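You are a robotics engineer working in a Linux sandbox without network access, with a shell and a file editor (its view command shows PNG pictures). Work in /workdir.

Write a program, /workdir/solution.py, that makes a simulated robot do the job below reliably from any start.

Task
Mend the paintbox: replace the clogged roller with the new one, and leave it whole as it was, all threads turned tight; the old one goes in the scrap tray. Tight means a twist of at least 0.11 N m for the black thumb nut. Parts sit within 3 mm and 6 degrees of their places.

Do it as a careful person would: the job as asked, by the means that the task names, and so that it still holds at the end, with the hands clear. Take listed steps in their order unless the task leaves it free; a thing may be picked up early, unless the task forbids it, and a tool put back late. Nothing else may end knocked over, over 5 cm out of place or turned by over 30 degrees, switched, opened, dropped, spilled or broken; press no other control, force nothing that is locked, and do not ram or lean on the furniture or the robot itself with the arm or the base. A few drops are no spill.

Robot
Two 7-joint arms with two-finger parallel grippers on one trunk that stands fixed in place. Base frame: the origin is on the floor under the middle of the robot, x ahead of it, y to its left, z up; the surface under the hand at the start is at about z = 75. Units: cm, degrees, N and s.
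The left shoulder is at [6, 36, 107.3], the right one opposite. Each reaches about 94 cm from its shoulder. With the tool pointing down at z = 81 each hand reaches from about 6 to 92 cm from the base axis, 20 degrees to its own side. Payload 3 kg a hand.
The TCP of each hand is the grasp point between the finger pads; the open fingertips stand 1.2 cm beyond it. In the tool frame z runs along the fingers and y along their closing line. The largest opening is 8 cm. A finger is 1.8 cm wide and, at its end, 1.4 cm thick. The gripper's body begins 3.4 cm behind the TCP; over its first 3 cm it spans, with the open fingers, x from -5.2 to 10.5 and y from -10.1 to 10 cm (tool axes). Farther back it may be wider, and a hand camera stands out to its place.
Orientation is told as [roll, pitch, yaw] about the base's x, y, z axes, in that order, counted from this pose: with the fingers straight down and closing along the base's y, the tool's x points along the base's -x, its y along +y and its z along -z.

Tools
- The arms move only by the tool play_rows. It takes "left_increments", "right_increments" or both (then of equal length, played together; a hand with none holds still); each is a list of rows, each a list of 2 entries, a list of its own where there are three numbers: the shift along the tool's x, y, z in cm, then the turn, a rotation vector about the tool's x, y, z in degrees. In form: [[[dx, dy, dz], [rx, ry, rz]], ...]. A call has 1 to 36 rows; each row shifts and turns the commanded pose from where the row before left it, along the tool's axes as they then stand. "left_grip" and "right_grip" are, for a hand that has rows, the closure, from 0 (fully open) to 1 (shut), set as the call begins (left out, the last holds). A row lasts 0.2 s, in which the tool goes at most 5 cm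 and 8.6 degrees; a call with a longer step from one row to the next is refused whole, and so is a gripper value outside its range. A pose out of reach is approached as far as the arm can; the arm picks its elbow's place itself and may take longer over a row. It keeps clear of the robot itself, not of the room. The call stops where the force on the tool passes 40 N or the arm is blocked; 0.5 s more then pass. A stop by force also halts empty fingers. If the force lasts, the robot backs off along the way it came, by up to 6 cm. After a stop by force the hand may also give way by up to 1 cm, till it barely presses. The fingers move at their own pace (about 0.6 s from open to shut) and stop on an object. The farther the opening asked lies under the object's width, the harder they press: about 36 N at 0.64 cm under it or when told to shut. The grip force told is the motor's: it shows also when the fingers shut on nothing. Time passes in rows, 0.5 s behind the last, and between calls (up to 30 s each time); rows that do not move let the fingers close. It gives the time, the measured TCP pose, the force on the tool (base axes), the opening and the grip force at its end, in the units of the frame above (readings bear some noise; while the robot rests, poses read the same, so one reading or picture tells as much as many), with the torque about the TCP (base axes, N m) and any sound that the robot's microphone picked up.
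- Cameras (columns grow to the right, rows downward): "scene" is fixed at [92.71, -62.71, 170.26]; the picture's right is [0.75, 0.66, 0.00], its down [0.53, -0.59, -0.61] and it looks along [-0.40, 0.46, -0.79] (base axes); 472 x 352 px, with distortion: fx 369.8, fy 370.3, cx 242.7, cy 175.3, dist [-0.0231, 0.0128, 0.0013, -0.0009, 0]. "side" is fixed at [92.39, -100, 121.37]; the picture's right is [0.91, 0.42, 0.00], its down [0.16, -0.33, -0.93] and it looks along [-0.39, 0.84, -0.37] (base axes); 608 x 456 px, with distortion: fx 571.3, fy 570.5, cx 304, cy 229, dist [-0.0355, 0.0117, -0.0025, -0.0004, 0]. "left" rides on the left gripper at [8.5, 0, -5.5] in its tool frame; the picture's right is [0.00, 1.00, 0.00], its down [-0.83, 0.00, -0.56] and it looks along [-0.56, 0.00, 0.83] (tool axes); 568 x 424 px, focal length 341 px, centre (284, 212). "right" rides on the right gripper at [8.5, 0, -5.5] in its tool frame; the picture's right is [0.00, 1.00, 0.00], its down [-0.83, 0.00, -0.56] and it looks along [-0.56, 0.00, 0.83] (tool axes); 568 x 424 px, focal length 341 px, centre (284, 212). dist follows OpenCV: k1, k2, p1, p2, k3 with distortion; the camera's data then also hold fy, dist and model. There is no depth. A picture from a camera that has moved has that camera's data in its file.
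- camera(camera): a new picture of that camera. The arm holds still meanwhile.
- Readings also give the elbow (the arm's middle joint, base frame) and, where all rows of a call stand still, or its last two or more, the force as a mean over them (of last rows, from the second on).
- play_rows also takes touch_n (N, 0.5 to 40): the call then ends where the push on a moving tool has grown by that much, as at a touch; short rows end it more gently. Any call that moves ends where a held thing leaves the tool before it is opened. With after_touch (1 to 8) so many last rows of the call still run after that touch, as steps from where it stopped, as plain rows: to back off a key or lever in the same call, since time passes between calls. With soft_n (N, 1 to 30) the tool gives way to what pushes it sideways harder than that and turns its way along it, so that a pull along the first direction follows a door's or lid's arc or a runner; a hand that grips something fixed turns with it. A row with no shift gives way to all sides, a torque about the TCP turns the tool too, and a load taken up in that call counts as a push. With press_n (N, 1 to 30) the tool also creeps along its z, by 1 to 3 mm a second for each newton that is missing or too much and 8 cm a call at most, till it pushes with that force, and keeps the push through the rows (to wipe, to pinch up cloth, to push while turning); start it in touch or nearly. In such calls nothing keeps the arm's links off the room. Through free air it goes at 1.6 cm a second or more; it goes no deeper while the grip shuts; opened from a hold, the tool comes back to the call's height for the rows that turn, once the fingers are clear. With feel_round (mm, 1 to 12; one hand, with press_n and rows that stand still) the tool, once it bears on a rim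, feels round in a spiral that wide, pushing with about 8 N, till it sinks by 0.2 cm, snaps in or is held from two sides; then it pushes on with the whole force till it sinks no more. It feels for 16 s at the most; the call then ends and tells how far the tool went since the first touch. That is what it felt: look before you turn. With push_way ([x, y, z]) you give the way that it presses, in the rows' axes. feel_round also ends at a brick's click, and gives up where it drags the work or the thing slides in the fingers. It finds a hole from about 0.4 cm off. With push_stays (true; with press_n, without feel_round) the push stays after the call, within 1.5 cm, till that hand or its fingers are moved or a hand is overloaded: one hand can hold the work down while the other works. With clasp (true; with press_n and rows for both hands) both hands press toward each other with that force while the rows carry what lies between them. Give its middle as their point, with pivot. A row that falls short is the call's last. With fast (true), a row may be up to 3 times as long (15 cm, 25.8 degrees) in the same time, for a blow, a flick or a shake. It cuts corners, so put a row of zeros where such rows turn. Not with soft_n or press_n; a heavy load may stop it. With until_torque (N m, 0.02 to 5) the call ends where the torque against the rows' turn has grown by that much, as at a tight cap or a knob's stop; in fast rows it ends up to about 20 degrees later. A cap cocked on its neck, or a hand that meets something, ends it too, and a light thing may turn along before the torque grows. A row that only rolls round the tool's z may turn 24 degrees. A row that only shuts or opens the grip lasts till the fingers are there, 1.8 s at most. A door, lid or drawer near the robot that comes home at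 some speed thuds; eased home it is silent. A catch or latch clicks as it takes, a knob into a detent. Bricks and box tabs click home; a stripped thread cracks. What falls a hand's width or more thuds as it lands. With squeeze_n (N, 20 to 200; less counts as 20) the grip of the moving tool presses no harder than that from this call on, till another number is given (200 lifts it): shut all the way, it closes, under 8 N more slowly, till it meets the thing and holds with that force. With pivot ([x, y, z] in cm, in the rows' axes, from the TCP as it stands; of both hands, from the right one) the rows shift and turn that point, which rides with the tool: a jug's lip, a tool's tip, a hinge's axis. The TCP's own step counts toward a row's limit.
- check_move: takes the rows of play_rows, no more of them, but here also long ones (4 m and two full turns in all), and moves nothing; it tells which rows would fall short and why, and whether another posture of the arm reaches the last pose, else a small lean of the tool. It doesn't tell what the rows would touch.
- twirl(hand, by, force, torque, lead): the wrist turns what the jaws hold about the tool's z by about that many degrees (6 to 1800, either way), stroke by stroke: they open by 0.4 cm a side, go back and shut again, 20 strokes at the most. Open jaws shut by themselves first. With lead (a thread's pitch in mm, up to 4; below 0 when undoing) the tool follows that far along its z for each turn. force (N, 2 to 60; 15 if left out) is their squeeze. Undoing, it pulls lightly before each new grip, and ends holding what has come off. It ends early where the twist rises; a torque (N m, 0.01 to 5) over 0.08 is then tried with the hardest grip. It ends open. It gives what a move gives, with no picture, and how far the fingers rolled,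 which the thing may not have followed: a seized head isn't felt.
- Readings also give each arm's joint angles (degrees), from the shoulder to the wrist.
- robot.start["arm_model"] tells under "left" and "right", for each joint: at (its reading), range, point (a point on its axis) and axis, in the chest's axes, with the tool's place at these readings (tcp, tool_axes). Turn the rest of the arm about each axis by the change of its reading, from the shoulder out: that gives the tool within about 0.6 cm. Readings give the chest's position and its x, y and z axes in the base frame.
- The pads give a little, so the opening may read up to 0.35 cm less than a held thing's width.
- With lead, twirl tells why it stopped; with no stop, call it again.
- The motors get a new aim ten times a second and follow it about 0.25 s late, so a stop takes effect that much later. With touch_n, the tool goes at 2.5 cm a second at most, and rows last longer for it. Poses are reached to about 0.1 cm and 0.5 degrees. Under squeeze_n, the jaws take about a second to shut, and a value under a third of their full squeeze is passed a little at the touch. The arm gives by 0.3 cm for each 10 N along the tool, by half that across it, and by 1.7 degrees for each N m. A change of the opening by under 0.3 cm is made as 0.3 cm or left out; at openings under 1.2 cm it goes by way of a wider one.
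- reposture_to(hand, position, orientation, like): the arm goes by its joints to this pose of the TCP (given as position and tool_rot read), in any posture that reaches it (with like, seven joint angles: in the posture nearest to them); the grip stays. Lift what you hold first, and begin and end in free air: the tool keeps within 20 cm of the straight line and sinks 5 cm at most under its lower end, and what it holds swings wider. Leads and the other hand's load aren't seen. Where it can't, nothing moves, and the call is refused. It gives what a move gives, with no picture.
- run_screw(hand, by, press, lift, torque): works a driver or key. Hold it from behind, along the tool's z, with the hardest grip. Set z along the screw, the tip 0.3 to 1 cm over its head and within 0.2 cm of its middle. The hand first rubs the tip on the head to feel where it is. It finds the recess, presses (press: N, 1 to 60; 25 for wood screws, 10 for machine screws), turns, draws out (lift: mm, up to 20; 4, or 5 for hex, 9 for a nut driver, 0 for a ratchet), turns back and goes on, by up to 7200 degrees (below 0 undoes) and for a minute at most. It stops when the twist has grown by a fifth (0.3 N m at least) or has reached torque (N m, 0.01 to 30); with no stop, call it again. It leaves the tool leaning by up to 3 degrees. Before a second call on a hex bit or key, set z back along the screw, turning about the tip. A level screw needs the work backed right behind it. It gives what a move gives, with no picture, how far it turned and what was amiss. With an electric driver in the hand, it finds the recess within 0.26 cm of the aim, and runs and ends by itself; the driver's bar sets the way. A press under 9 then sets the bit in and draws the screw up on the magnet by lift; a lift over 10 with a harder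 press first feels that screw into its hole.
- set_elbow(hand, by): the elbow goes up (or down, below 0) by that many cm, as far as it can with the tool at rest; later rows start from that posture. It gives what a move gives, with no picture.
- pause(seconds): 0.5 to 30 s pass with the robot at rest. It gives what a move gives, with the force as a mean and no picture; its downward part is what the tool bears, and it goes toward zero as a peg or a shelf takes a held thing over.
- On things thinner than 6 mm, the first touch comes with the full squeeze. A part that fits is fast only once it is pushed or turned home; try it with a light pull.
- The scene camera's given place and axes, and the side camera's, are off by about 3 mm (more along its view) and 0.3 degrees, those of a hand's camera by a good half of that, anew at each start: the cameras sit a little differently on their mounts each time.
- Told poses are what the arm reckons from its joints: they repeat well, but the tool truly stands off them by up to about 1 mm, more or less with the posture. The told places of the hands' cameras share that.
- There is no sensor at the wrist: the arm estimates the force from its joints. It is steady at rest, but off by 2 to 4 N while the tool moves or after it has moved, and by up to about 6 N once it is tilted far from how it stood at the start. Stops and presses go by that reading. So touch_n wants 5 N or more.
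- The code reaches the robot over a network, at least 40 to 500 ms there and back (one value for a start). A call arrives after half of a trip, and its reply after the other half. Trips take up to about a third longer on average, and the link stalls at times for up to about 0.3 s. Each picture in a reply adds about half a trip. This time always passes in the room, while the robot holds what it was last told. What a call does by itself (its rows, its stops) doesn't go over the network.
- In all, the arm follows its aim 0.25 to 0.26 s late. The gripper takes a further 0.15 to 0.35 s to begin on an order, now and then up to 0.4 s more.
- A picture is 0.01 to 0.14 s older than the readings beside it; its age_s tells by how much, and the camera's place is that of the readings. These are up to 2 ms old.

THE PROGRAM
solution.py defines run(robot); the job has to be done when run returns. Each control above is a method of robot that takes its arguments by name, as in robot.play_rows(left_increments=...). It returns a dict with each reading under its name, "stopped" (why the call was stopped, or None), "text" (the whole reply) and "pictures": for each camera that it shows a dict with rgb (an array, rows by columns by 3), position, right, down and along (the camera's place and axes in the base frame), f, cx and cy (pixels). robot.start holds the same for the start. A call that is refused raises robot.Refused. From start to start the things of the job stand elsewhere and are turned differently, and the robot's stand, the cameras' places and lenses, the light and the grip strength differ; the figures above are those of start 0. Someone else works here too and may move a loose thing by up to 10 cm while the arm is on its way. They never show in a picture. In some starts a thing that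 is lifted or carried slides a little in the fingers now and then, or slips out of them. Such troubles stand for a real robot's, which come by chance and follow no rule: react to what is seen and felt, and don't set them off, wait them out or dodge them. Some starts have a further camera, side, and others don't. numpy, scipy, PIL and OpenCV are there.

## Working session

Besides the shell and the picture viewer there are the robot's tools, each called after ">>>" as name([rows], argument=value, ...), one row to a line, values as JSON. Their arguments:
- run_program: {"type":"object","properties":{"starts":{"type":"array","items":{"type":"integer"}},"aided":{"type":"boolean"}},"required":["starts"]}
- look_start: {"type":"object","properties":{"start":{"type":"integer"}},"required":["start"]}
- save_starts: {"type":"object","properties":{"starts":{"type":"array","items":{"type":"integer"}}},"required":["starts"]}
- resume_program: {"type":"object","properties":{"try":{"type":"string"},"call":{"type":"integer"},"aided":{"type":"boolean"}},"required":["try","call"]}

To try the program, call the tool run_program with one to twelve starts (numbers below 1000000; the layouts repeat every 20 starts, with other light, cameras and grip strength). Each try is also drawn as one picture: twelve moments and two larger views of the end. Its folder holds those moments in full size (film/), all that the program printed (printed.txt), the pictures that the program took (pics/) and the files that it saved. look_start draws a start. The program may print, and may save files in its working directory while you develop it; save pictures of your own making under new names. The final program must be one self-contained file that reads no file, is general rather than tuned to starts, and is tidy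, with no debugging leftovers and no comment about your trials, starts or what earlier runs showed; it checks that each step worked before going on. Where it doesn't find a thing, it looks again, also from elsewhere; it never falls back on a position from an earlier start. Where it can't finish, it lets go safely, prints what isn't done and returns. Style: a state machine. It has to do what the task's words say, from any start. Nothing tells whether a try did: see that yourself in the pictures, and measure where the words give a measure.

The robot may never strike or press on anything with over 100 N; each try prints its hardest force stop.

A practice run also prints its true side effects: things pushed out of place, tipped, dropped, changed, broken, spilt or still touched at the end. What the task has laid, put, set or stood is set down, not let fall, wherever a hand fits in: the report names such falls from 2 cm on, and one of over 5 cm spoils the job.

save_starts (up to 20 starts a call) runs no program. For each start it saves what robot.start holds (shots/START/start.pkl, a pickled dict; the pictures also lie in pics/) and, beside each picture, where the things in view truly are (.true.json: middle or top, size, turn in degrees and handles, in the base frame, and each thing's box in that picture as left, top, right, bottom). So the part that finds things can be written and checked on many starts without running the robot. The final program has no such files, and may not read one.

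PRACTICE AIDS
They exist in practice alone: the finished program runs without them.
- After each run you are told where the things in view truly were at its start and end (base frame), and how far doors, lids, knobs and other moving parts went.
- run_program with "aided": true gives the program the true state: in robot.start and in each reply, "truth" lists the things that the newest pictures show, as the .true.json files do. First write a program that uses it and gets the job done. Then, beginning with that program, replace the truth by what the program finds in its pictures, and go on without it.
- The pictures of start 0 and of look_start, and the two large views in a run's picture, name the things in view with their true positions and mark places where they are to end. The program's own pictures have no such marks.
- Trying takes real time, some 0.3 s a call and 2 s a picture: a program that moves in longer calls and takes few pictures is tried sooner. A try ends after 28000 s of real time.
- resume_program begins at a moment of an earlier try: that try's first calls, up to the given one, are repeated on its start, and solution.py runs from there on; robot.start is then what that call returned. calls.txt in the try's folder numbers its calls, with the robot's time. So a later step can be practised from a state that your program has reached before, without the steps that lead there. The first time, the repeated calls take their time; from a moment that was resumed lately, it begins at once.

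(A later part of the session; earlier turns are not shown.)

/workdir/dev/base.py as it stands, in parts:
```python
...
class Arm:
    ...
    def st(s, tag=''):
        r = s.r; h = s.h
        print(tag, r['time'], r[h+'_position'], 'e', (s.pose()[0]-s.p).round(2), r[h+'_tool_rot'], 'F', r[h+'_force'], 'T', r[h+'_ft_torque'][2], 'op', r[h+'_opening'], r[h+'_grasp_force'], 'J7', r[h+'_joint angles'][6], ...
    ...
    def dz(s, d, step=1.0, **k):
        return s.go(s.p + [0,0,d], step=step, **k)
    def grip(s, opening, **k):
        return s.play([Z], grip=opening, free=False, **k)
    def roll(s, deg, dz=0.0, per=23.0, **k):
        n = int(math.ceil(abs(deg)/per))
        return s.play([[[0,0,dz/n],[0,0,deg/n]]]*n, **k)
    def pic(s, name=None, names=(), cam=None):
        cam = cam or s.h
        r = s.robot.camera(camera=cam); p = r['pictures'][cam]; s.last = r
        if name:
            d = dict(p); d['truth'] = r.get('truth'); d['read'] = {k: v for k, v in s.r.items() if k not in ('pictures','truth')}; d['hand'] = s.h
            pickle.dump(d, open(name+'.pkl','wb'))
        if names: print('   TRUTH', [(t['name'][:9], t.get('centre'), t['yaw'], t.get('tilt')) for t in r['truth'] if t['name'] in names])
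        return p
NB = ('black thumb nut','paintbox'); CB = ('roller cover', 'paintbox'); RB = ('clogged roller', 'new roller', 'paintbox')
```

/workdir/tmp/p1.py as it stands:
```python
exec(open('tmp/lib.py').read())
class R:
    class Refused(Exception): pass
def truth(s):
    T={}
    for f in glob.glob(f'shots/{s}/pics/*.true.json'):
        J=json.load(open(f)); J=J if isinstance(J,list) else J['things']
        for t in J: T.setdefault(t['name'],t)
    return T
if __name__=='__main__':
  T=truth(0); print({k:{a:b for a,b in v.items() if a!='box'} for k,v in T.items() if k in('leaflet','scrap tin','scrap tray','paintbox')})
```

```bash
cd /workdir && cat src/b_shapes.py; cat build.py; cat tmp/drop.py tmp/lib.py tmp/ed.py tmp/sum.sh tmp/tr.sh
```

```text
# ---------------------------------------------------------------- shapes of the things

class Solid:
    """A block, or a drum round its z axis, given by its half sizes."""

    def __init__(self, frame, half, is_drum):
        self.frame, self.half, self.is_drum = frame, np.array(half), is_drum
        self.into = inverse(frame)

    def hides(self, eye, points):
        """Which of the points lie behind this solid, seen from the eye."""
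        start = place(self.into, eye)
        ray = place(self.into, points) - start + 1e-9
        half = self.half - 0.03
        ends = np.stack([(-half - start) / ray, (half - start) / ray])
        enter, leave = ends.min(0), ends.max(0)
        if self.is_drum:
            a, b = (ray[:, :2] ** 2).sum(1), ray[:, :2] @ start[:2]
            root = b * b - a * (start[:2] @ start[:2] - half[0] ** 2)
            chord = np.sign(root) * np.sqrt(np.abs(root))
            enter[:, 0], leave[:, 0] = (-b - chord) / a, (-b + chord) / a
        return (enter.max(1) < np.minimum(leave.min(1), 1.0)) & (leave.min(1) > 0)

    def distance(self, points):
        """How far the points lie outside this solid; below zero inside."""
        local = np.abs(place(self.into, points))
        if self.is_drum:
            local[..., :2] = np.linalg.norm(local[..., :2], axis=-1, keepdims=True) * (1, 0)
        beyond = local - self.half
        return np.linalg.norm(np.maximum(beyond, 0), axis=-1) + np.minimum(beyond.max(-1), 0)

    def surface(self, count):
        """Points spread over the surface."""
        random = np.random.default_rng(0)
        local = random.uniform(-0.85, 0.85, (count, 3))
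        areas = 1 / self.half
        faces = random.choice(3, count, p=areas / areas.sum())
        local[np.arange(count), faces] = random.choice([-1, 1], count)
        if self.is_drum:
            local[:, :2] = unit(local[:, :2]) * np.where(faces == 2, 0.7, 1.0)[:, None]
        return place(self.frame, local * self.half)


class Shape:
    """Edge samples (point, tangent, weight), coloured marks and the solids that hide them.
    The key is the colour that a search for the shape looks out for."""
    SPACING = 0.25

    def __init__(self, key=None):
        self.key = key
        self.edges = np.zeros((0, 7))
        self.solids = []
        self.marks = {}

    def _edge(self, points, tangents, weight):
        rows = np.c_[points, np.broadcast_to(tangents, points.shape), np.full(len(points), weight)]
        self.edges = np.vstack([self.edges, rows])
        return self

    def _solid(self, solid, colour=None):
        self.solids.append(solid)
        return self.mark(colour, solid.surface(70)) if colour else self

    def mark(self, colour, points):
        self.marks[colour] = np.vstack([self.marks.get(colour, np.zeros((0, 3))), points])
        return self

    def line(self, start, end, weight=1.0, spacing=SPACING):
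        start, end = np.array(start, float), np.array(end, float)
        count = max(1, round(np.linalg.norm(end - start) / spacing))
        share = (np.arange(count)[:, None] + 0.5) / count
        return self._edge(start + share * (end - start), unit(end - start), weight)

    def rectangle(self, z, hx, hy, corner=0.1, weight=1.0):
        for side in (-1, 1):
            self.line((corner - hx, side * hy, z), (hx - corner, side * hy, z), weight)
            self.line((side * hx, corner - hy, z), (side * hx, hy - corner, z), weight)
        return self

    def ring(self, frame, radius, weight=1.0):
        angle = np.linspace(0, 2 * np.pi, max(12, int(radius * 32)), endpoint=False)
        out = np.c_[np.cos(angle), np.sin(angle), 0 * angle]
        return self._edge(place(frame, out * radius), np.cross(Z, out) @ frame[:3, :3].T, weight)

    def block(self, centre, half, colour=None, turn=(0, 0, 0)):
        return self._solid(Solid(pose(centre, turn), half, False), colour)

    def drum(self, centre, radius, half, colour=None, turn=(0, 0, 0), rims=(-1, 1)):
        frame = pose(centre, turn)
        for side in rims:
            self.ring(frame @ pose(side * half * Z), radius)
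        return self._solid(Solid(frame, (radius, radius, half), True), colour)

    def add(self, other, frame):
        for solid in other.solids:
            self._solid(Solid(frame @ solid.frame, solid.half, solid.is_drum))
        for colour, points in other.marks.items():
            self.mark(colour, place(frame, points))
        edges = other.edges
        return self._edge(place(frame, edges[:, :3]), edges[:, 3:6] @ frame[:3, :3].T, edges[:, 6])

    def outline(self, eye):
        """The edge samples, with the drums' silhouettes as seen from the eye."""
        outline = Shape()
        for drum in (solid for solid in self.solids if solid.is_drum):
            seen = place(drum.into, eye)
            radius, half = drum.half[1:]
            spread = math.acos(min(1.0, radius / (np.linalg.norm(seen[:2]) + 1e-9)))
            for side in (-1, 1):
                angle = math.atan2(seen[1], seen[0]) + side * spread
                rim = radius * np.array([math.cos(angle), math.sin(angle), 0])
                outline.line(*place(drum.frame, [rim - half * Z, rim + half * Z]), spacing=0.2)
        return np.vstack([self.edges, outline.edges])

    def hides(self, eye, points):
        hidden = np.zeros(len(points), bool)
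        for solid in self.solids:
            hidden |= solid.hides(eye, points)
        return hidden

    @property
    def size(self):
        return float(np.linalg.norm(self.edges[:, :2], axis=1).mean())

    def distance(self, points):
        return np.min([solid.distance(points) for solid in self.solids], axis=0)


STUD_X, STUD_TOP, BODY_TOP, COVER_TOP, AXLE_Z = 5.2, 5.6, 4.0, 4.5, 3.4
NUT_RADIUS, NUT_HALF, DRUM_RADIUS, TRAY_FLOOR, REST_AXLE_Z = 1.09, 0.7, 1.6, 0.35, 2.7


def body_shape():
    """The open paintbox; its origin is on the table and x runs through the studs."""
    shape = Shape("navy").block((0, 0, 0.4), (7.7, 4.1, 0.39), "navy")
    shape.rectangle(0.45, 7.8, 4.2, 0.5, 0.3)
    shape.rectangle(BODY_TOP, 6.48, 2.79).rectangle(BODY_TOP, 3.8, 1.99)
    shape.rectangle(0.8, 6.46, 2.78, weight=0.3)
    for side in (-1, 1):
        shape.block((side * 5.13, 0, 2.4), (1.33, 2.78, 1.6), "navy")
        shape.block((0, side * 2.39, 2.4), (3.9, 0.39, 1.6), "navy")
        shape.drum((side * STUD_X, 0, 4.78), 0.28, 0.78, rims=(1,))
        for across in (-2.78, 2.78):
            shape.line((side * 6.45, across, 0.9), (side * 6.45, across, 3.9), 0.5)
    return shape


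def cover_shape():
    """The cover with its window and two fences; its origin is the middle of its underside."""
    shape = Shape("grey").rectangle(0.5, 6.5, 2.8, 0.5).rectangle(0.0, 6.5, 2.8, 0.5, 0.5)
    shape.rectangle(0.5, 1.82, 1.18)
    for side in (-1, 1):
        shape.block((side * 4.16, 0, 0.25), (2.34, 2.8, 0.25), "grey")
        shape.block((0, side * 1.99, 0.25), (1.9, 0.81, 0.25))
        shape.block((0, side * 1.485, 1.25), (2.35, 0.15, 0.81))
        shape.ring(pose((side * STUD_X, 0, 0.5)), 0.355)
        for across in (1.335, 1.635):
            shape.line((-2.25, side * across, 2.06), (2.25, side * across, 2.06), 0.3)
    return shape


def nut_shape():
    shape = Shape("black").drum((0, 0, 0), NUT_RADIUS, 0.65, "black")
    return shape.ring(pose(0.65 * Z), 0.415, 0.5).ring(pose(-0.65 * Z), 0.415, 0.5)


def roller_shape(colour, coat):
    """A roller, with its axle along y."""
    lying = (90, 0, 0)
    shape = Shape(colour).drum((0, 0, 0), DRUM_RADIUS + coat, 1.0 + coat / 2, colour, lying)
    return shape.drum((0, 0, 0), 0.5, 1.83, None, lying).drum((0, 0, 0), 0.3, 2.7, None, lying)


def rest_shape():
    shape = Shape().block((0, 0, 0.3), (3.5, 3.5, 0.3), "wood").rectangle(0.58, 3.5, 3.5, 0.3)
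    for side, half in itertools.product((-1, 1), repeat=2):
        shape.block((half * 0.85, side * 2.4, 1.7), (0.55, 0.35, 1.1))
        shape.line((half * 1.4, side * 2.05, 2.8), (half * 1.4, side * 2.75, 2.8))
        for across in (2.05, 2.75):
            shape.line((half * 0.5, side * across, 2.8), (half * 1.4, side * across, 2.8))
    return shape


def tray_shape():
    shape = Shape("mat").block((0, 0, 0.2), (6.3, 6.3, 0.2), "grey")
    shape.rectangle(2.7, 6.5, 6.5, 1.2).rectangle(2.7, 6.2, 6.2, 1.2, 0.5)
    for quarter in range(4):
        side = upright((0, 0, 0), 90 * quarter)
        shape.block(place(side, (6.35, 0, 1.4)), (0.15, 6.5, 1.4), turn=(0, 0, 90 * quarter))
        shape.mark("mat", place(side, [(7.6, along, 2.7) for along in range(-6, 7)]))
    return shape


def leaflet_shape():
    """The leaflet on its stand; its origin is under its lower edge, and it leans to +x."""
    sheet = Shape().block((0.15, 0, 15.1), (0.15, 21, 15.1))
    for height, weight in ((0, 1), (13.9, 0.5), (27, 0.5), (30.2, 1)):
        sheet.line((0, -21, height), (0, 21, height), weight, 1.0)
    for side, (across, weight) in itertools.product((-1, 1), ((21, 1), (6.65, 0.5))):
        sheet.line((0, side * across, 0), (0, side * across, 27), weight, 0.7)
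    sheet.mark("navy", list(itertools.product([0], np.arange(10.5, 18), (19, 20))))
    sheet.mark("navy", [(0, 8.2, 12.5), (0, 8.2, 13), (0, -2.5, 4.5), (0, -3, 5), (0, -8, 6)])
    sheet.mark("grey", list(itertools.product([0], range(-18, 20, 3), (1.3, 14.8, 29.8))))
    shape = Shape("navy").add(sheet, pose(0.3 * Z, (0, 30, 0)))
    return shape.block((13.5, 0, 8), (4, 13.5, 8))


def press_shape():
    """The rivet press with its lever; its origin is on the table under the ram."""
    foot = Shape().block((0, 0, 0.7), (9.4, 4.4, 0.7)).rectangle(1.3, 9.4, 4.4, 0.4)
    foot.line((3.6, -3.8, 1.4), (3.6, 3.8, 1.4))
    foot.mark("green", list(itertools.product(np.arange(-8.5, 3.0), (-3.7, -2.2, 2.2, 3.7), [1.4])))
    shape = Shape("green").add(foot, pose((-6.3, 0, 0)))
    shape.block((-12, 0, 6.5), (3.5, 1.5, 5.3), "green").block((-6, 0, 15), (8, 1.5, 3.2), "green")
    return shape.block((2.5, 3.4, 26.5), (1.3, 1.3, 13), turn=(0, 28, 0))


BODY, COVER, NUT, REST = body_shape(), cover_shape(), nut_shape(), rest_shape()
OLD_ROLLER, NEW_ROLLER = roller_shape("red", 0.05), roller_shape("brass", 0.0)
TRAY, LEAFLET, PRESS = tray_shape(), leaflet_shape(), press_shape()

import glob, sys
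final = 'final' in sys.argv
text = ''
for f in sorted(glob.glob('/workdir/src/[a-z]_*.py')):
    if final and 'z_debug' in f: continue
    text += open(f).read()
if final: text = ''.join(l for l in text.splitlines(True) if not l.rstrip().endswith('# DEBUG'))
for a in sys.argv[1:]:
    if a.endswith('.json'): text += '\nimport json\n_STATE = json.loads(%r)\n' % open(a).read()
    if a.endswith('.py'): text += open(a).read()
compile(text, 'solution.py', 'exec')
open('/workdir/solution.py', 'w').write(text)
print(len(text.splitlines()), 'lines; longest', max(map(len, text.splitlines())))

class Dropper(Job):
    done = set()
    def lift(self):
        part, arm = self.part, self.arm
        key = (part.name, self.target.name)
        if key in self.done or part.astray:
            return super().lift()
        self.done.add(key)
        rng = np.random.default_rng(int(abs(self.box.frame[0, 3]) * 1000) % 1000 + len(self.done))
        self.hand.frame = arm.tool
        part.give_to(self.hand, self.grip)
        arm.move(shifted(arm.aim, (2.2 if part in self.nuts or part is self.cover else 2.6) * Z), step=0.4)
        if part in self.nuts:
            pitch, spin, off = rng.choice([0, 25, 60] if self.target is self.table else [30, 60, 70]), 0, rng.uniform(-0.5, 0.5, 2)
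        else:
            pitch, spin, off = rng.uniform(-4, 4), rng.uniform(-8, 8), rng.uniform(-0.45, 0.45, 2)
        arm.move(shifted(arm.aim, (*off, 0)) @ pose(turn=spin * Z) @ pose(turn=pitch * Y))
        _p("    DROP", key, pitch, spin, off)
        arm.open(part.OPENING + 0.6)
        arm.move(shifted(arm.aim, 1.5 * Z)); arm.shut(20)
        raise Trouble("the held thing left the tool")

def run(robot):
    Dropper(robot).run()
import sys, glob, pickle, json, time, os
sys.path.insert(0,'/workdir/tmp'); sys.path.insert(0,'/workdir/dev')
for _f in sorted(glob.glob('/workdir/src/[a-z]_*.py')): exec(compile(open(_f).read(),_f,'exec'))
_TRUTH['offline']=True
from base import rot_of
def cam_of(p):
    C=np.eye(4); C[:3,0]=p['right']; C[:3,1]=p['down']; C[:3,2]=p['along']; C[:3,3]=p['position']
    u,_,v=np.linalg.svd(C[:3,:3]); C[:3,:3]=u@v; return C
NOM=np.eye(4); NOM[:3,0]=[0,1,0]; NOM[:3,2]=[-.5625,0,.8268]; NOM[:3,1]=np.cross(NOM[:3,2],NOM[:3,0]); NOM[:3,3]=[8.5,0,-5.52]
def getview(f,opening=None,tint=None):
    p=pickle.load(open(f,'rb')); C=cam_of(p); h=p.get('hand'); r=p.get('read',{})
    if h and h+'_position' in r:
        T=np.eye(4); T[:3,:3]=rot_of(r[h+'_tool_rot']); T[:3,3]=r[h+'_position']; M=inverse(T)@C; op=r[h+'_opening']
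    else: M=NOM.copy(); T=C@inverse(M); op=opening or 8
    v=View(p,T,M,op,tint); v.rgb=p['rgb']; v.truth=p.get('truth') or []
    return v
def tru(v,name):
    out=[]
    for t in v.truth:
        if t['name']==name:
            c=np.array(t['centre'],float)
            if name in('paintbox','scrap tray','roller rest','roller cover'): c[2]=t['foot_top_z'][0]
            out.append(upright(c,t['yaw']))
    return out
def draw(v,items,scale=2,others=(),crop=None):
    im=cv2.resize(np.ascontiguousarray(v.rgb[:,:,::-1]),None,fx=scale,fy=scale,interpolation=cv2.INTER_CUBIC)
    cs,_=cv2.findContours(cv2.resize(v.free,None,fx=scale,fy=scale).astype(np.uint8),cv2.RETR_LIST,cv2.CHAIN_APPROX_SIMPLE); cv2.drawContours(im,cs,-1,(255,0,255),1)
    for sh,T in items:
        e,m=v.features(sh,T,[i for i in list(items)+list(others) if i[1] is not T])
        if len(e):
            for q in (v.project(place(T,e[:,:3]))+.5)*scale-.5: cv2.circle(im,(int(round(q[0]*16)),int(round(q[1]*16))),16,(0,0,255),-1,cv2.LINE_AA,4)
    return im
def sheet(ims,out,cols):
    h=max(i.shape[0] for i in ims);w=max(i.shape[1] for i in ims); rows=(len(ims)+cols-1)//cols
    M=np.zeros((rows*h,cols*w,3),np.uint8)
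    for k,i in enumerate(ims): M[(k//cols)*h:(k//cols)*h+i.shape[0],(k%cols)*w:(k%cols)*w+i.shape[1]]=i
    cv2.imwrite(out,M)
def whole(roller=OLD_ROLLER,nuts=(-1,1),cover=True):
    s=Shape('navy').add(BODY,np.eye(4))
    if roller: s.add(roller,pose(AXLE_Z*Z))
    if cover: s.add(COVER,pose(BODY_TOP*Z))
    for k in nuts: s.add(NUT,pose((k*STUD_X,0,COVER_TOP+NUT_HALF)))
    return s
S8=[21,24,26,27,28,30,31,33]
def rv(run,n):
    d=pickle.load(open(f'/workdir/runs/{run}/view_{n:03d}.pkl','rb')); rgb=cv2.imdecode(d['png'],1)
    v=View(dict(rgb=rgb,f=d['f'],cx=d['centre'][0]+.5,cy=d['centre'][1]+.5),d['tool'],d['mount'],d['opening'],d['tint']); v.rgb=rgb; v.truth=d['truth']; v.opening=d['opening']; return v
def show(run,ns,out='tmp/a.png',cols=3,scale=1):
    sheet([cv2.resize(np.ascontiguousarray(rv(run,n).rgb[:,:,::-1]),None,fx=scale,fy=scale,interpolation=cv2.INTER_CUBIC) for n in ns],out,cols)
def sub(f,a,b,n=1):
    s=open(f).read(); assert s.count(a)>=1,(f,a); assert n==0 or s.count(a)==n,(f,a,s.count(a)); open(f,'w').write(s.replace(a,b))
A='src/a_geometry.py'; B='src/b_shapes.py'; V='src/c_vision.py'; C='src/d_chain.py'; E='src/e_arm.py'; T='src/f_things.py'; G='src/g_job.py'; D='src/z_debug.py'
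#!/bin/bash
# sum.sh RUN : troubles, weak sights, twists
for d in runs/$1_start*; do echo "== $d"; f=$d/log.txt
grep -e "^## " -e "!!" -e "settled" -e " wide " -e "felt" $f | cut -c1-170
echo "twists: $(grep -e ' twist ' -e RELEASE $f | awk '/twist/{printf "%s(%s) ", $4, $2; t=1} /RELEASE/{if(t)printf "| "; t=0}')"
echo "min sight box $(grep 'sight paintbox' $f | grep -o ' s0\.[0-9]*' | sort | head -3 | tr -d '\n') parts $(grep ' sight ' $f | grep -v paintbox | grep -o ' s0\.[0-9]*' | sort | head -3| tr -d '\n') hand $(grep 'in hand' $f | grep -o ' s0\.[0-9]*' | sort | head -3| tr -d '\n') height $(grep 'v[0-9]* height' $f | grep -o ' s0\.[0-9]*' | sort | head -3| tr -d '\n') boxh $(grep 'box moved' $f | grep -o ' s0\.[0-9]*' | sort | head -2| tr -d '\n') seated $(grep ' seated ' $f | grep -o ' s0\.[0-9]*' | sort | head -2| tr -d '\n') gauge $(grep -o 'sup \[.*\] ' $f | grep -o '0\.[0-9]*' | sort | head -2 | tr '\n' ' ') tray $(grep 'locate scrap' $f | grep -o ' m0\.[0-9]*' | tr -d '\n')"
done
#!/bin/bash
# tr.sh RUN from to : log lines without the stroke noise
grep -n "" runs/$1/log.txt | sed -n "$2,$3p" | grep -v -e "box moved" -e " height " -e "posture " -e " far " | cut -c1-${W:-175}
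```

```bash
cd /workdir && cat dev/base.py | head -80; grep -n -e "^12[0-9][0-9] " -e "^## " runs/023_start47/log.txt | head -30; sed -n 775,785p runs/023_start47/calls.txt | cut -c1-200
```

```text
import math, pickle, json
import numpy as np
import cv2
from scipy.spatial.transform import Rotation as Rot

R0 = np.diag([-1.0, 1.0, -1.0])
def rot_of(rpy):
    return Rot.from_euler('xyz', rpy, degrees=True).as_matrix() @ R0
def down(yaw, pitch=0.0, roll=0.0):
    return Rot.from_euler('xyz', [roll, pitch, yaw], degrees=True).as_matrix() @ R0
def uv(a):
    return np.array([math.cos(math.radians(a)), math.sin(math.radians(a)), 0])
def extra(r):
    return ' | '.join(l for l in r['text'].split('\n') if not l.startswith(('left_','right_','chest','time')) and 'allow' not in l)
def truth(r, name):
    return [x for x in r['truth'] if x['name'] == name]
Z = [[0,0,0],[0,0,0]]
class Arm:
    def __init__(s, robot, h):
        s.robot = robot; s.h = h; s.r = robot.start; s.p, s.R = s.pose()
    def pose(s):
        return np.array(s.r[s.h+'_position'], float), rot_of(s.r[s.h+'_tool_rot'])
    def st(s, tag=''):
        r = s.r; h = s.h
        print(tag, r['time'], r[h+'_position'], 'e', (s.pose()[0]-s.p).round(2), r[h+'_tool_rot'], 'F', r[h+'_force'], 'T', r[h+'_ft_torque'][2], 'op', r[h+'_opening'], r[h+'_grasp_force'], 'J7', r[h+'_joint angles'][6], extra(r))
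    def play(s, rows, grip=None, free=True, **k):
        if grip is not None: k[s.h+'_grip'] = float(np.clip(1-grip/8.0, 0, 1))
        q = []; err = np.zeros(6); unit = np.array([.01]*3+[.1]*3)
        for r in rows:
            w = np.r_[r[0], r[1]] + err
            v = np.round(w/unit)*unit; err = w - v
            q.append([[round(float(x),2) for x in v[:3]], [round(float(x),1) for x in v[3:]]])
            s.p = s.p + s.R @ v[:3]; s.R = s.R @ Rot.from_rotvec(v[3:], degrees=True).as_matrix()
        k[s.h+'_increments'] = q
        s.r = s.robot.play_rows(**k)
        s.sync(free, 'press_n' in k)
        return s.r
    def sync(s, free=True, force=False):
        p, R = s.pose()
        rv = Rot.from_matrix(s.R.T @ R).as_rotvec()
        if force or s.r['stopped'] or (free and (np.linalg.norm(p-s.p) > 0.25 or np.degrees(np.linalg.norm(rv)) > 1.2)):
            s.p, s.R = p, R
        elif free:
            s.p = s.p + 0.2*(p-s.p); s.R = s.R @ Rot.from_rotvec(0.2*rv).as_matrix()
    def go(s, p, R=None, step=4.0, turn=8.0, grip=None, **k):
        if R is None: R = s.R
        rv = Rot.from_matrix(s.R.T @ R).as_rotvec(); d = np.array(p, float) - s.p
        n = max(1, int(math.ceil(max(np.linalg.norm(d)/step, np.degrees(np.linalg.norm(rv))/turn))))
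        rows = []; Rc = s.R
        for i in range(n):
            rows.append([Rc.T @ d / n, np.degrees(rv/n)])
            Rc = Rc @ Rot.from_rotvec(rv/n).as_matrix()
        for i in range(0, n, 36):
            s.play(rows[i:i+36], grip, **k)
        return s.r
    def dz(s, d, step=1.0, **k):
        return s.go(s.p + [0,0,d], step=step, **k)
    def grip(s, opening, **k):
        return s.play([Z], grip=opening, free=False, **k)
    def roll(s, deg, dz=0.0, per=23.0, **k):
        n = int(math.ceil(abs(deg)/per))
        return s.play([[[0,0,dz/n],[0,0,deg/n]]]*n, **k)
    def pic(s, name=None, names=(), cam=None):
        cam = cam or s.h
        r = s.robot.camera(camera=cam); p = r['pictures'][cam]; s.last = r
        if name:
            d = dict(p); d['truth'] = r.get('truth'); d['read'] = {k: v for k, v in s.r.items() if k not in ('pictures','truth')}; d['hand'] = s.h
            pickle.dump(d, open(name+'.pkl','wb'))
        if names: print('   TRUTH', [(t['name'][:9], t.get('centre'), t['yaw'], t.get('tilt')) for t in r['truth'] if t['name'] in names])
        return p
NB = ('black thumb nut','paintbox'); CB = ('roller cover', 'paintbox'); RB = ('clogged roller', 'new roller', 'paintbox')
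70:## Trouble in state lift: the held thing left the tool
98:## Trouble in state approach: the fingers met something beside the second nut
107:## Trouble in state approach: the fingers met something beside the second nut
190:## Trouble in state lift: the held thing left the tool
241:## Trouble in state lift: the held thing left the tool
286:## Trouble in state lift: the held thing left the tool
338:## Trouble in state lift: the held thing left the tool
409:## Trouble in state lift: the held thing left the tool
433:## Trouble in state approach: the cover isn't where it was
501:## Trouble in state lift: the held thing left the tool
549:1203 LIFT first nut left
551:1207 CARRY first nut left
557:1219 SET_ON_STUD first nut left
560:## Trouble in state set_on_stud: the paintbox isn't where it was
561:1223 RECOVER first nut left
562:1226 SEARCH first nut left
565:1230 CARRY first nut left
571:1242 SET_ON_STUD first nut left
574:## Trouble in state set_on_stud: the paintbox isn't where it was
575:1247 RECOVER first nut left
576:1250 SEARCH first nut left
579:1254 CARRY first nut left
585:1269 SET_ON_STUD first nut left
588:## Trouble in state set_on_stud: the paintbox isn't where it was
589:1274 RECOVER first nut left
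590:1276 SEARCH first nut left
593:1280 CARRY first nut left
600:1292 SET_ON_STUD first nut left
603:## Trouble in state set_on_stud: the paintbox isn't where it was
604:1297 RECOVER first nut left
775 1212.9 s camera
776 1216.6 s play_rows
777 1217.9 s play_rows
778 1218.7 s play_rows
779 1218.8 s camera
780 1220.3 s play_rows
781 1223.3 s play_rows
782 1224.5 s play_rows
783 1226.1 s play_rows
784 1228.7 s play_rows
785 1229.5 s play_rows
```

```bash
cd /workdir && sed -n 549,560p runs/023_start47/log.txt | cut -c1-200; cat dev/base.py > solution.py; cat >> solution.py <<'EOF'

def run(robot):
    a = Arm(robot, 'left'); a.st('start')
    a.pic('p0', NB)
    a.dz(-0.6, step=0.1, touch_n=6); a.st('touch')
    a.pic('p1', NB)
    for k in range(8):
        a.grip(2.75); a.roll(-90); a.grip(0, squeeze_n=20); a.st('shut')
        a.roll(90, 0.02); a.st('rolled')
        a.pic(None, NB)
    a.dz(0.5, step=0.1); a.st('pulled')
    a.pic('p2', NB)
EOF
```

```text
1203 LIFT first nut left
    v154 in hand first nut [54.96, 15.1, 83.77] yaw -104.8 s0.72 c0.85 v0.72 m0.67 grip [0.066, -0.008, 0.669] [-0.0, 0.0, -0.0] T[54.8, 15.1, 83.7] -135.0/180
1207 CARRY first nut left
    v155 in hand first nut [63.89, -3.78, 83.95] yaw -146.8 s0.83 c1.00 v0.72 m0.83 grip [0.066, -0.013, 0.672] [-0.1, 0.0, 0.0] T[63.7, -3.8, 83.9] -177.0/179
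    v155 sight paintbox [63.53, 1.38, 75.01] yaw 93.2 s0.88 c0.72 v0.84 m0.75  T[63.4, 1.4, 77.8] 93.0/0
    v156 in hand first nut [63.86, -3.83, 82.21] yaw -57.1 s0.84 c0.93 v0.72 m0.80 grip [0.066, -0.016, 0.668] [-0.1, 0.0, -0.0] T[63.8, -3.9, 82.2] -88.0/179
    v156 sight paintbox [63.53, 1.4, 75.05] yaw 93.4 s0.83 c0.69 v0.75 m0.69  T[63.4, 1.4, 77.8] 93.0/0
    v156 gauge [63.518, 1.426, 75.015] yaw 93.45 tilt [0.26, -0.2] moved [-0.01, 0.03, -0.039] sup [0.85, 0.84] T[63.4, 1.4, 77.8] 93.0/0
1219 SET_ON_STUD first nut left
    over err [-0.05, -0.02, 0.92] [-0.2, 0.1, -0.1] F [-0.8, -1.5, 1.9] open 2.15 J [-107.0, -60.0, 129.0, 86.0, 52.0, 60.0, -48.0]
    down err [-0.07, -0.02, -0.54] [-0.2, 0.1, 0.4] F [-0.5, -0.5, 1.4] open 2.15 J [-108.0, -62.0, 130.0, 86.0, 52.0, 59.0, -48.0]
## Trouble in state set_on_stud: the paintbox isn't where it was
```

>>> resume_program(try="023_start47", call=781, aided=true)

```text
start 47: the program ran to its end; ended at 1271 s after 45 calls; force stops 0; side effects: paint nut is still touched; picture: runs/024_start47/film.png
truly, at the start (base frame, cm): paintbox middle [63.5, 1.4, 77.8], turned 93.0 degrees; new roller middle [68.6, -12.2, 77.7], turned 80.0 degrees; roller cover middle [63.5, 1.4, 80.0], turned 93.0 degrees; black thumb nut middle [63.8, -3.7, 80.2], turned 93.0 degrees; black thumb nut middle [63.2, 6.6, 80.2], turned 93.0 degrees; clogged roller middle [63.5, 1.4, 78.4], turned 93.0 degrees; scrap tin top [58.4, 26.7, 75.4], turned -107.0 degrees; scrap tray middle [58.4, 26.7, 76.4], turned -107.0 degrees; rivet press ram middle [84.0, 30.0, 89.5], slid to -0.0 (shut 0.0, open 2.6); rivet press lever middle [87.8, 33.4, 103.9], turned to -0.0 degrees (shut 0.0, open 55.0); brown whisker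 middle [73.8, 20.4, 75.6], turned -62.0 degrees; crooked brown whisker middle [75.9, 20.9, 75.6], turned 144.0 degrees; brown nose middle [75.1, 18.1, 75.5], turned 96.0 degrees; brown cat holder middle [74.4, 18.0, 75.3], turned 96.0 degrees; brown whisker middle [74.4, 15.5, 75.6], turned 74.0 degrees; brown whisker middle [76.3, 15.7, 75.6], turned -62.0 degrees
truly, at the end (base frame, cm): paintbox middle [63.5, 1.4, 77.8], turned 93.0 degrees; new roller middle [63.4, 1.4, 78.4], turned 93.0 degrees; roller cover middle [63.5, 1.4, 80.0], turned 93.0 degrees; black thumb nut middle [63.8, -3.9, 80.6], turned -82.0 degrees; black thumb nut middle [47.3, 6.0, 75.7], turned 1.0 degrees; roller rest middle [68.7, -12.1, 76.4], turned 78.0 degrees; leather patch middle [83.7, -10.4, 75.6], turned 105.0 degrees; leather patch middle [83.7, -10.5, 75.4], turned 106.0 degrees; leather patch middle [83.8, -10.1, 75.3], turned 104.0 degrees; leather patch middle [83.7, -10.2, 75.1], turned 105.0 degrees; leather patch middle [83.7, -10.5, 75.2], turned 107.0 degrees; pattern sheet middle [83.8, 4.6, 75.0], its own corners [[90.2, 4.9, 75.2], [85.6, 10.7, 75.0], [77.3, 4.2, 75.0], [81.9, -1.6, 75.0]], 100% lying open; memo pad middle [83.8, 5.6, 75.4], turned 136.0 degrees; brown cat holder middle [74.4, 18.0, 75.3], turned 96.0 degrees; leather thread caddy middle [93.1, -0.6, 78.1], turned 90.0 degrees; thread spool middle [92.9, -1.8, 77.4], turned 58.0 degrees
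truly, parts that move: rivet press ram slides from 0 (shut) to 26 (open) mm: -0 at the start, -0 to -0 on the way, -0 at the end; rivet press lever turns from 0 (shut) to 55 (open) degrees: -0 at the start, -0 to -0 on the way, -0 at the end
15 17.7 J7 38.2 
rolled 1241.7 [63.71, -3.89, 80.83] e [-0.03 -0.01 -0.02] [-0.2, 0.4, -56.5] F [-0.3, -0.6, 0.6] T -0.08 op 2.15 17.3 J7 -48.4 
   TRUTH [('paintbox', [63.4, 1.4, 77.8], 93.0, 0), ('black thu', [63.7, -3.9, 80.2], 8.0, 180), ('black thu', [47.3, 6.0, 75.7], 1.0, 180)]
shut 1245.8 [63.68, -3.91, 80.81] e [-0.04 -0.02 -0.04] [0.1, 0.4, 33.9] F [0.0, -1.4, 2.2] T 0.05 op 2.15 17.3 J7 38.8 
rolled 1247.1 [63.72, -3.85, 80.81] e [-0.    0.03 -0.01] [-0.3, 0.2, -56.6] F [-2.2, 1.3, 2.1] T -0.14 op 2.15 17.8 J7 -48.5 
   TRUTH [('paintbox', [63.5, 1.4, 77.8], 93.0, 0), ('black thu', [63.8, -3.9, 80.2], -82.0, 180), ('black thu', [47.3, 6.0, 75.7], 1.0, 180)]
shut 1251.2 [63.72, -3.9, 80.78] e [ 0.01 -0.02 -0.04] [0.4, 0.3, 33.9] F [-0.7, 0.3, 1.5] T 0.05 op 2.15 17.5 J7 38.8 
rolled 1252.6 [63.71, -3.87, 80.78] e [-0.    0.01 -0.01] [-0.5, 0.3, -56.6] F [-1.2, -0.3, 0.9] T 0.07 op 2.15 17.5 J7 -48.6 
   TRUTH [('paintbox', [63.5, 1.4, 77.8], 93.0, 0), ('black thu', [63.7, -3.9, 80.2], -172.0, 180), ('black thu', [47.3, 6.0, 75.7], 1.0, 180)]
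shut 1256.8 [63.67, -3.91, 80.82] e [-0.03 -0.02  0.02] [0.1, 0.4, 33.8] F [-0.6, -1.0, 1.1] T -0.11 op 2.15 17.9 J7 38.7 
rolled 1258.1 [63.73, -3.85, 80.81] e [0.02 0.03 0.03] [-0.5, 0.4, -56.6] F [-1.9, 0.7, 0.6] T 0.09 op 2.15 17.5 J7 -48.8 
   TRUTH [('paintbox', [63.5, 1.4, 77.8], 93.0, 0), ('black thu', [63.8, -3.9, 80.2], 98.0, 180), ('black thu', [47.3, 6.0, 75.7], 1.0, 180)]
shut 1262.3 [63.7, -3.93, 80.82] e [-0.01 -0.05  0.05] [0.2, 0.3, 33.7] F [-0.7, 0.0, 1.0] T 0.18 op 2.15 17.3 J7 38.6 
rolled 1263.7 [63.74, -3.84, 80.81] e [0.03 0.04 0.05] [-0.3, 0.5, -56.5] F [-2.6, 2.2, 3.4] T -0.03 op 2.15 17.6 J7 -48.7 
   TRUTH [('paintbox', [63.5, 1.4, 77.8], 93.0, 0), ('black thu', [63.8, -3.9, 80.2], 8.0, 180), ('black thu', [47.3, 6.0, 75.7], 1.0, 180)]
shut 1268.2 [63.68, -3.89, 80.75] e [-0.02 -0.01 -0.01] [0.0, 0.5, 33.7] F [0.5, 0.1, 1.1] T 0.16 op 2.15 18.0 J7 38.0 
rolled 1269.5 [63.7, -3.84, 80.74] e [-0.    0.03  0.  ] [-0.4, 0.4, -56.7] F [-1.5, 1.3, 1.9] T 0.14 op 2.15 17.5 J7 -49.2 
   TRUTH [('paintbox', [63.5, 1.4, 77.8], 93.0, 0), ('black thu', [63.8, -3.9, 80.2], -82.0, 180), ('black thu', [47.3, 6.0, 75.7], 1.0, 180)]
pulled 1271.2 [63.71, -3.82, 81.13] e [ 0.    0.04 -0.09] [-0.4, 0.4, -56.6] F [-1.3, 1.5, -0.5] T -0.05 op 2.15 17.3 J7 -49.0 
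   TRUTH [('paintbox', [63.5, 1.4, 77.8], 93.0, 0), ('black thu', [63.8, -3.9, 80.6], -82.0, 180), ('black thu', [47.3, 6.0, 75.7], 1.0, 180)]
```

```bash
cd /workdir && sed -n 276,300p src/g_job.py; cat tmp/p2.py | head -50
```

```text
        self.failed_puts = 0
        return self.plan

    def plan(self):
        """Picks the arm, its posture and its grip for the task."""
        plan = roomiest(self.plans())
        if plan.room < LEAST_ROOM:
            raise Trouble(f"neither arm has room to move the {self.part.name}")
        log_plan(self, plan)  # DEBUG
        if plan.arm is not self.arm:
            self.travel(self.arm.parked)
            self.arm = plan.arm
        self.travel(self.arm.overview, opening=self.part.OPENING)
        self.arm.take_posture(plan.joints)
        if not self.arm.calibrated:
            return self.calibrate
        self.grip, self.stance, self.part.local = plan.grip, plan.stance, plan.stance.local
        return self.approach

    def calibrate(self):
        """Finds how the camera truly sits on the hand, by rolling the hand over the box."""
        arm, planner = self.arm, self.planner(self.arm)
        middles = sorted((downward(at_height(self.box.frame, CARRY_Z + 0.5)[:3, 3], yaw)
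                          for yaw in range(0, 360, 30)), key=lambda tool: abs(arm.chain.off_middle(tool)))
        stance = roomiest(Stance(planner.visit(arm.way, middle, stroke).room, None, middle, stroke)
__name__='x'; exec(open('tmp/p1.py').read())
def log_text(t): pass
def setup(s,shift=None):
    r=R(); r.start=pickle.load(open(f'shots/{s}/start.pkl','rb')); J=Job(r); T=truth(s)
    J.box.frame=upright([*T['paintbox']['centre'][:2],75],T['paintbox']['yaw'])
    J.rest.frame=upright([*T['new roller']['centre'][:2],75],T['new roller']['yaw'])
    J.tray.frame=upright([*T['scrap tin']['top'][:2],75],T['scrap tin']['yaw'])
    if 'leaflet' in T: J.leaflet.frame=upright([*T['leaflet']['centre'][:2],75],T['leaflet']['yaw']+90)@pose((-9.6,0,0))
    if 'rivet press ram' in T: J.press.frame=pose([*T['rivet press ram']['centre'][:2],75])
    return J,T
class Mat(BareMat):
    def __init__(self,J):
        level = self.CORNER + self.CELL * np.dstack(np.indices(self.CELLS)); self.points=np.dstack([level,np.full(self.CELLS,75.)])
        P=np.dstack([level,np.full(self.CELLS,75.3)]); rx=J.press.frame[0,3] if J.press.frame is not None else 75
        ry=J.press.frame[1,3] if J.press.frame is not None else 30
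        bare=(P[...,0]>max(rx-44,26))&(P[...,0]<rx-14)&(P[...,1]>ry-47)
        for sh,f in J.low_things(): bare&=sh.distance(place(inverse(f),P))>1.2
        self.bare=bare
def simulate(J):
    out=[]
    while J.tasks():
        J.part,J.target=J.tasks()[0]; J.mat=Mat(J); t=time.time(); p=roomiest(J.plans())
        if p.room<LEAST_ROOM: out.append('FAIL %s'%J.part.name); break
        J.arm=p.arm; put=J.put_stance(J.planner(p.arm),p.stance.way,p.grip); pts,_,tool=p.arm.chain.forward(p.joints)
        sw=unit(np.cross(Z,tool[:3,3]-p.arm.chain.shoulder))@(pts[3]-p.arm.chain.shoulder)
        hi=max(c[2,3] for c in put.way.corners)
        out.append('%s%d:%.1f/%d%s%s'%(p.arm.hand[0].upper(),round(sw),p.room,max(p.stance.stroke,put.stroke),'^' if hi>90 else '',' (%.0fs)'%(time.time()-t) if time.time()-t>3 else ''))
        if J.target is J.tray: J.part.give_to(J.table,J.tray.frame@put.local)
        else: J.part.give_to(J.target,put.local)
    return ' '.join(out)
if len(sys.argv)<2:
  for s in range(20):
    J,T=setup(s); print(s,'L' if 'leaflet' in T else '-','P' if J.press.frame is not None else '-',simulate(J),flush=True)
```

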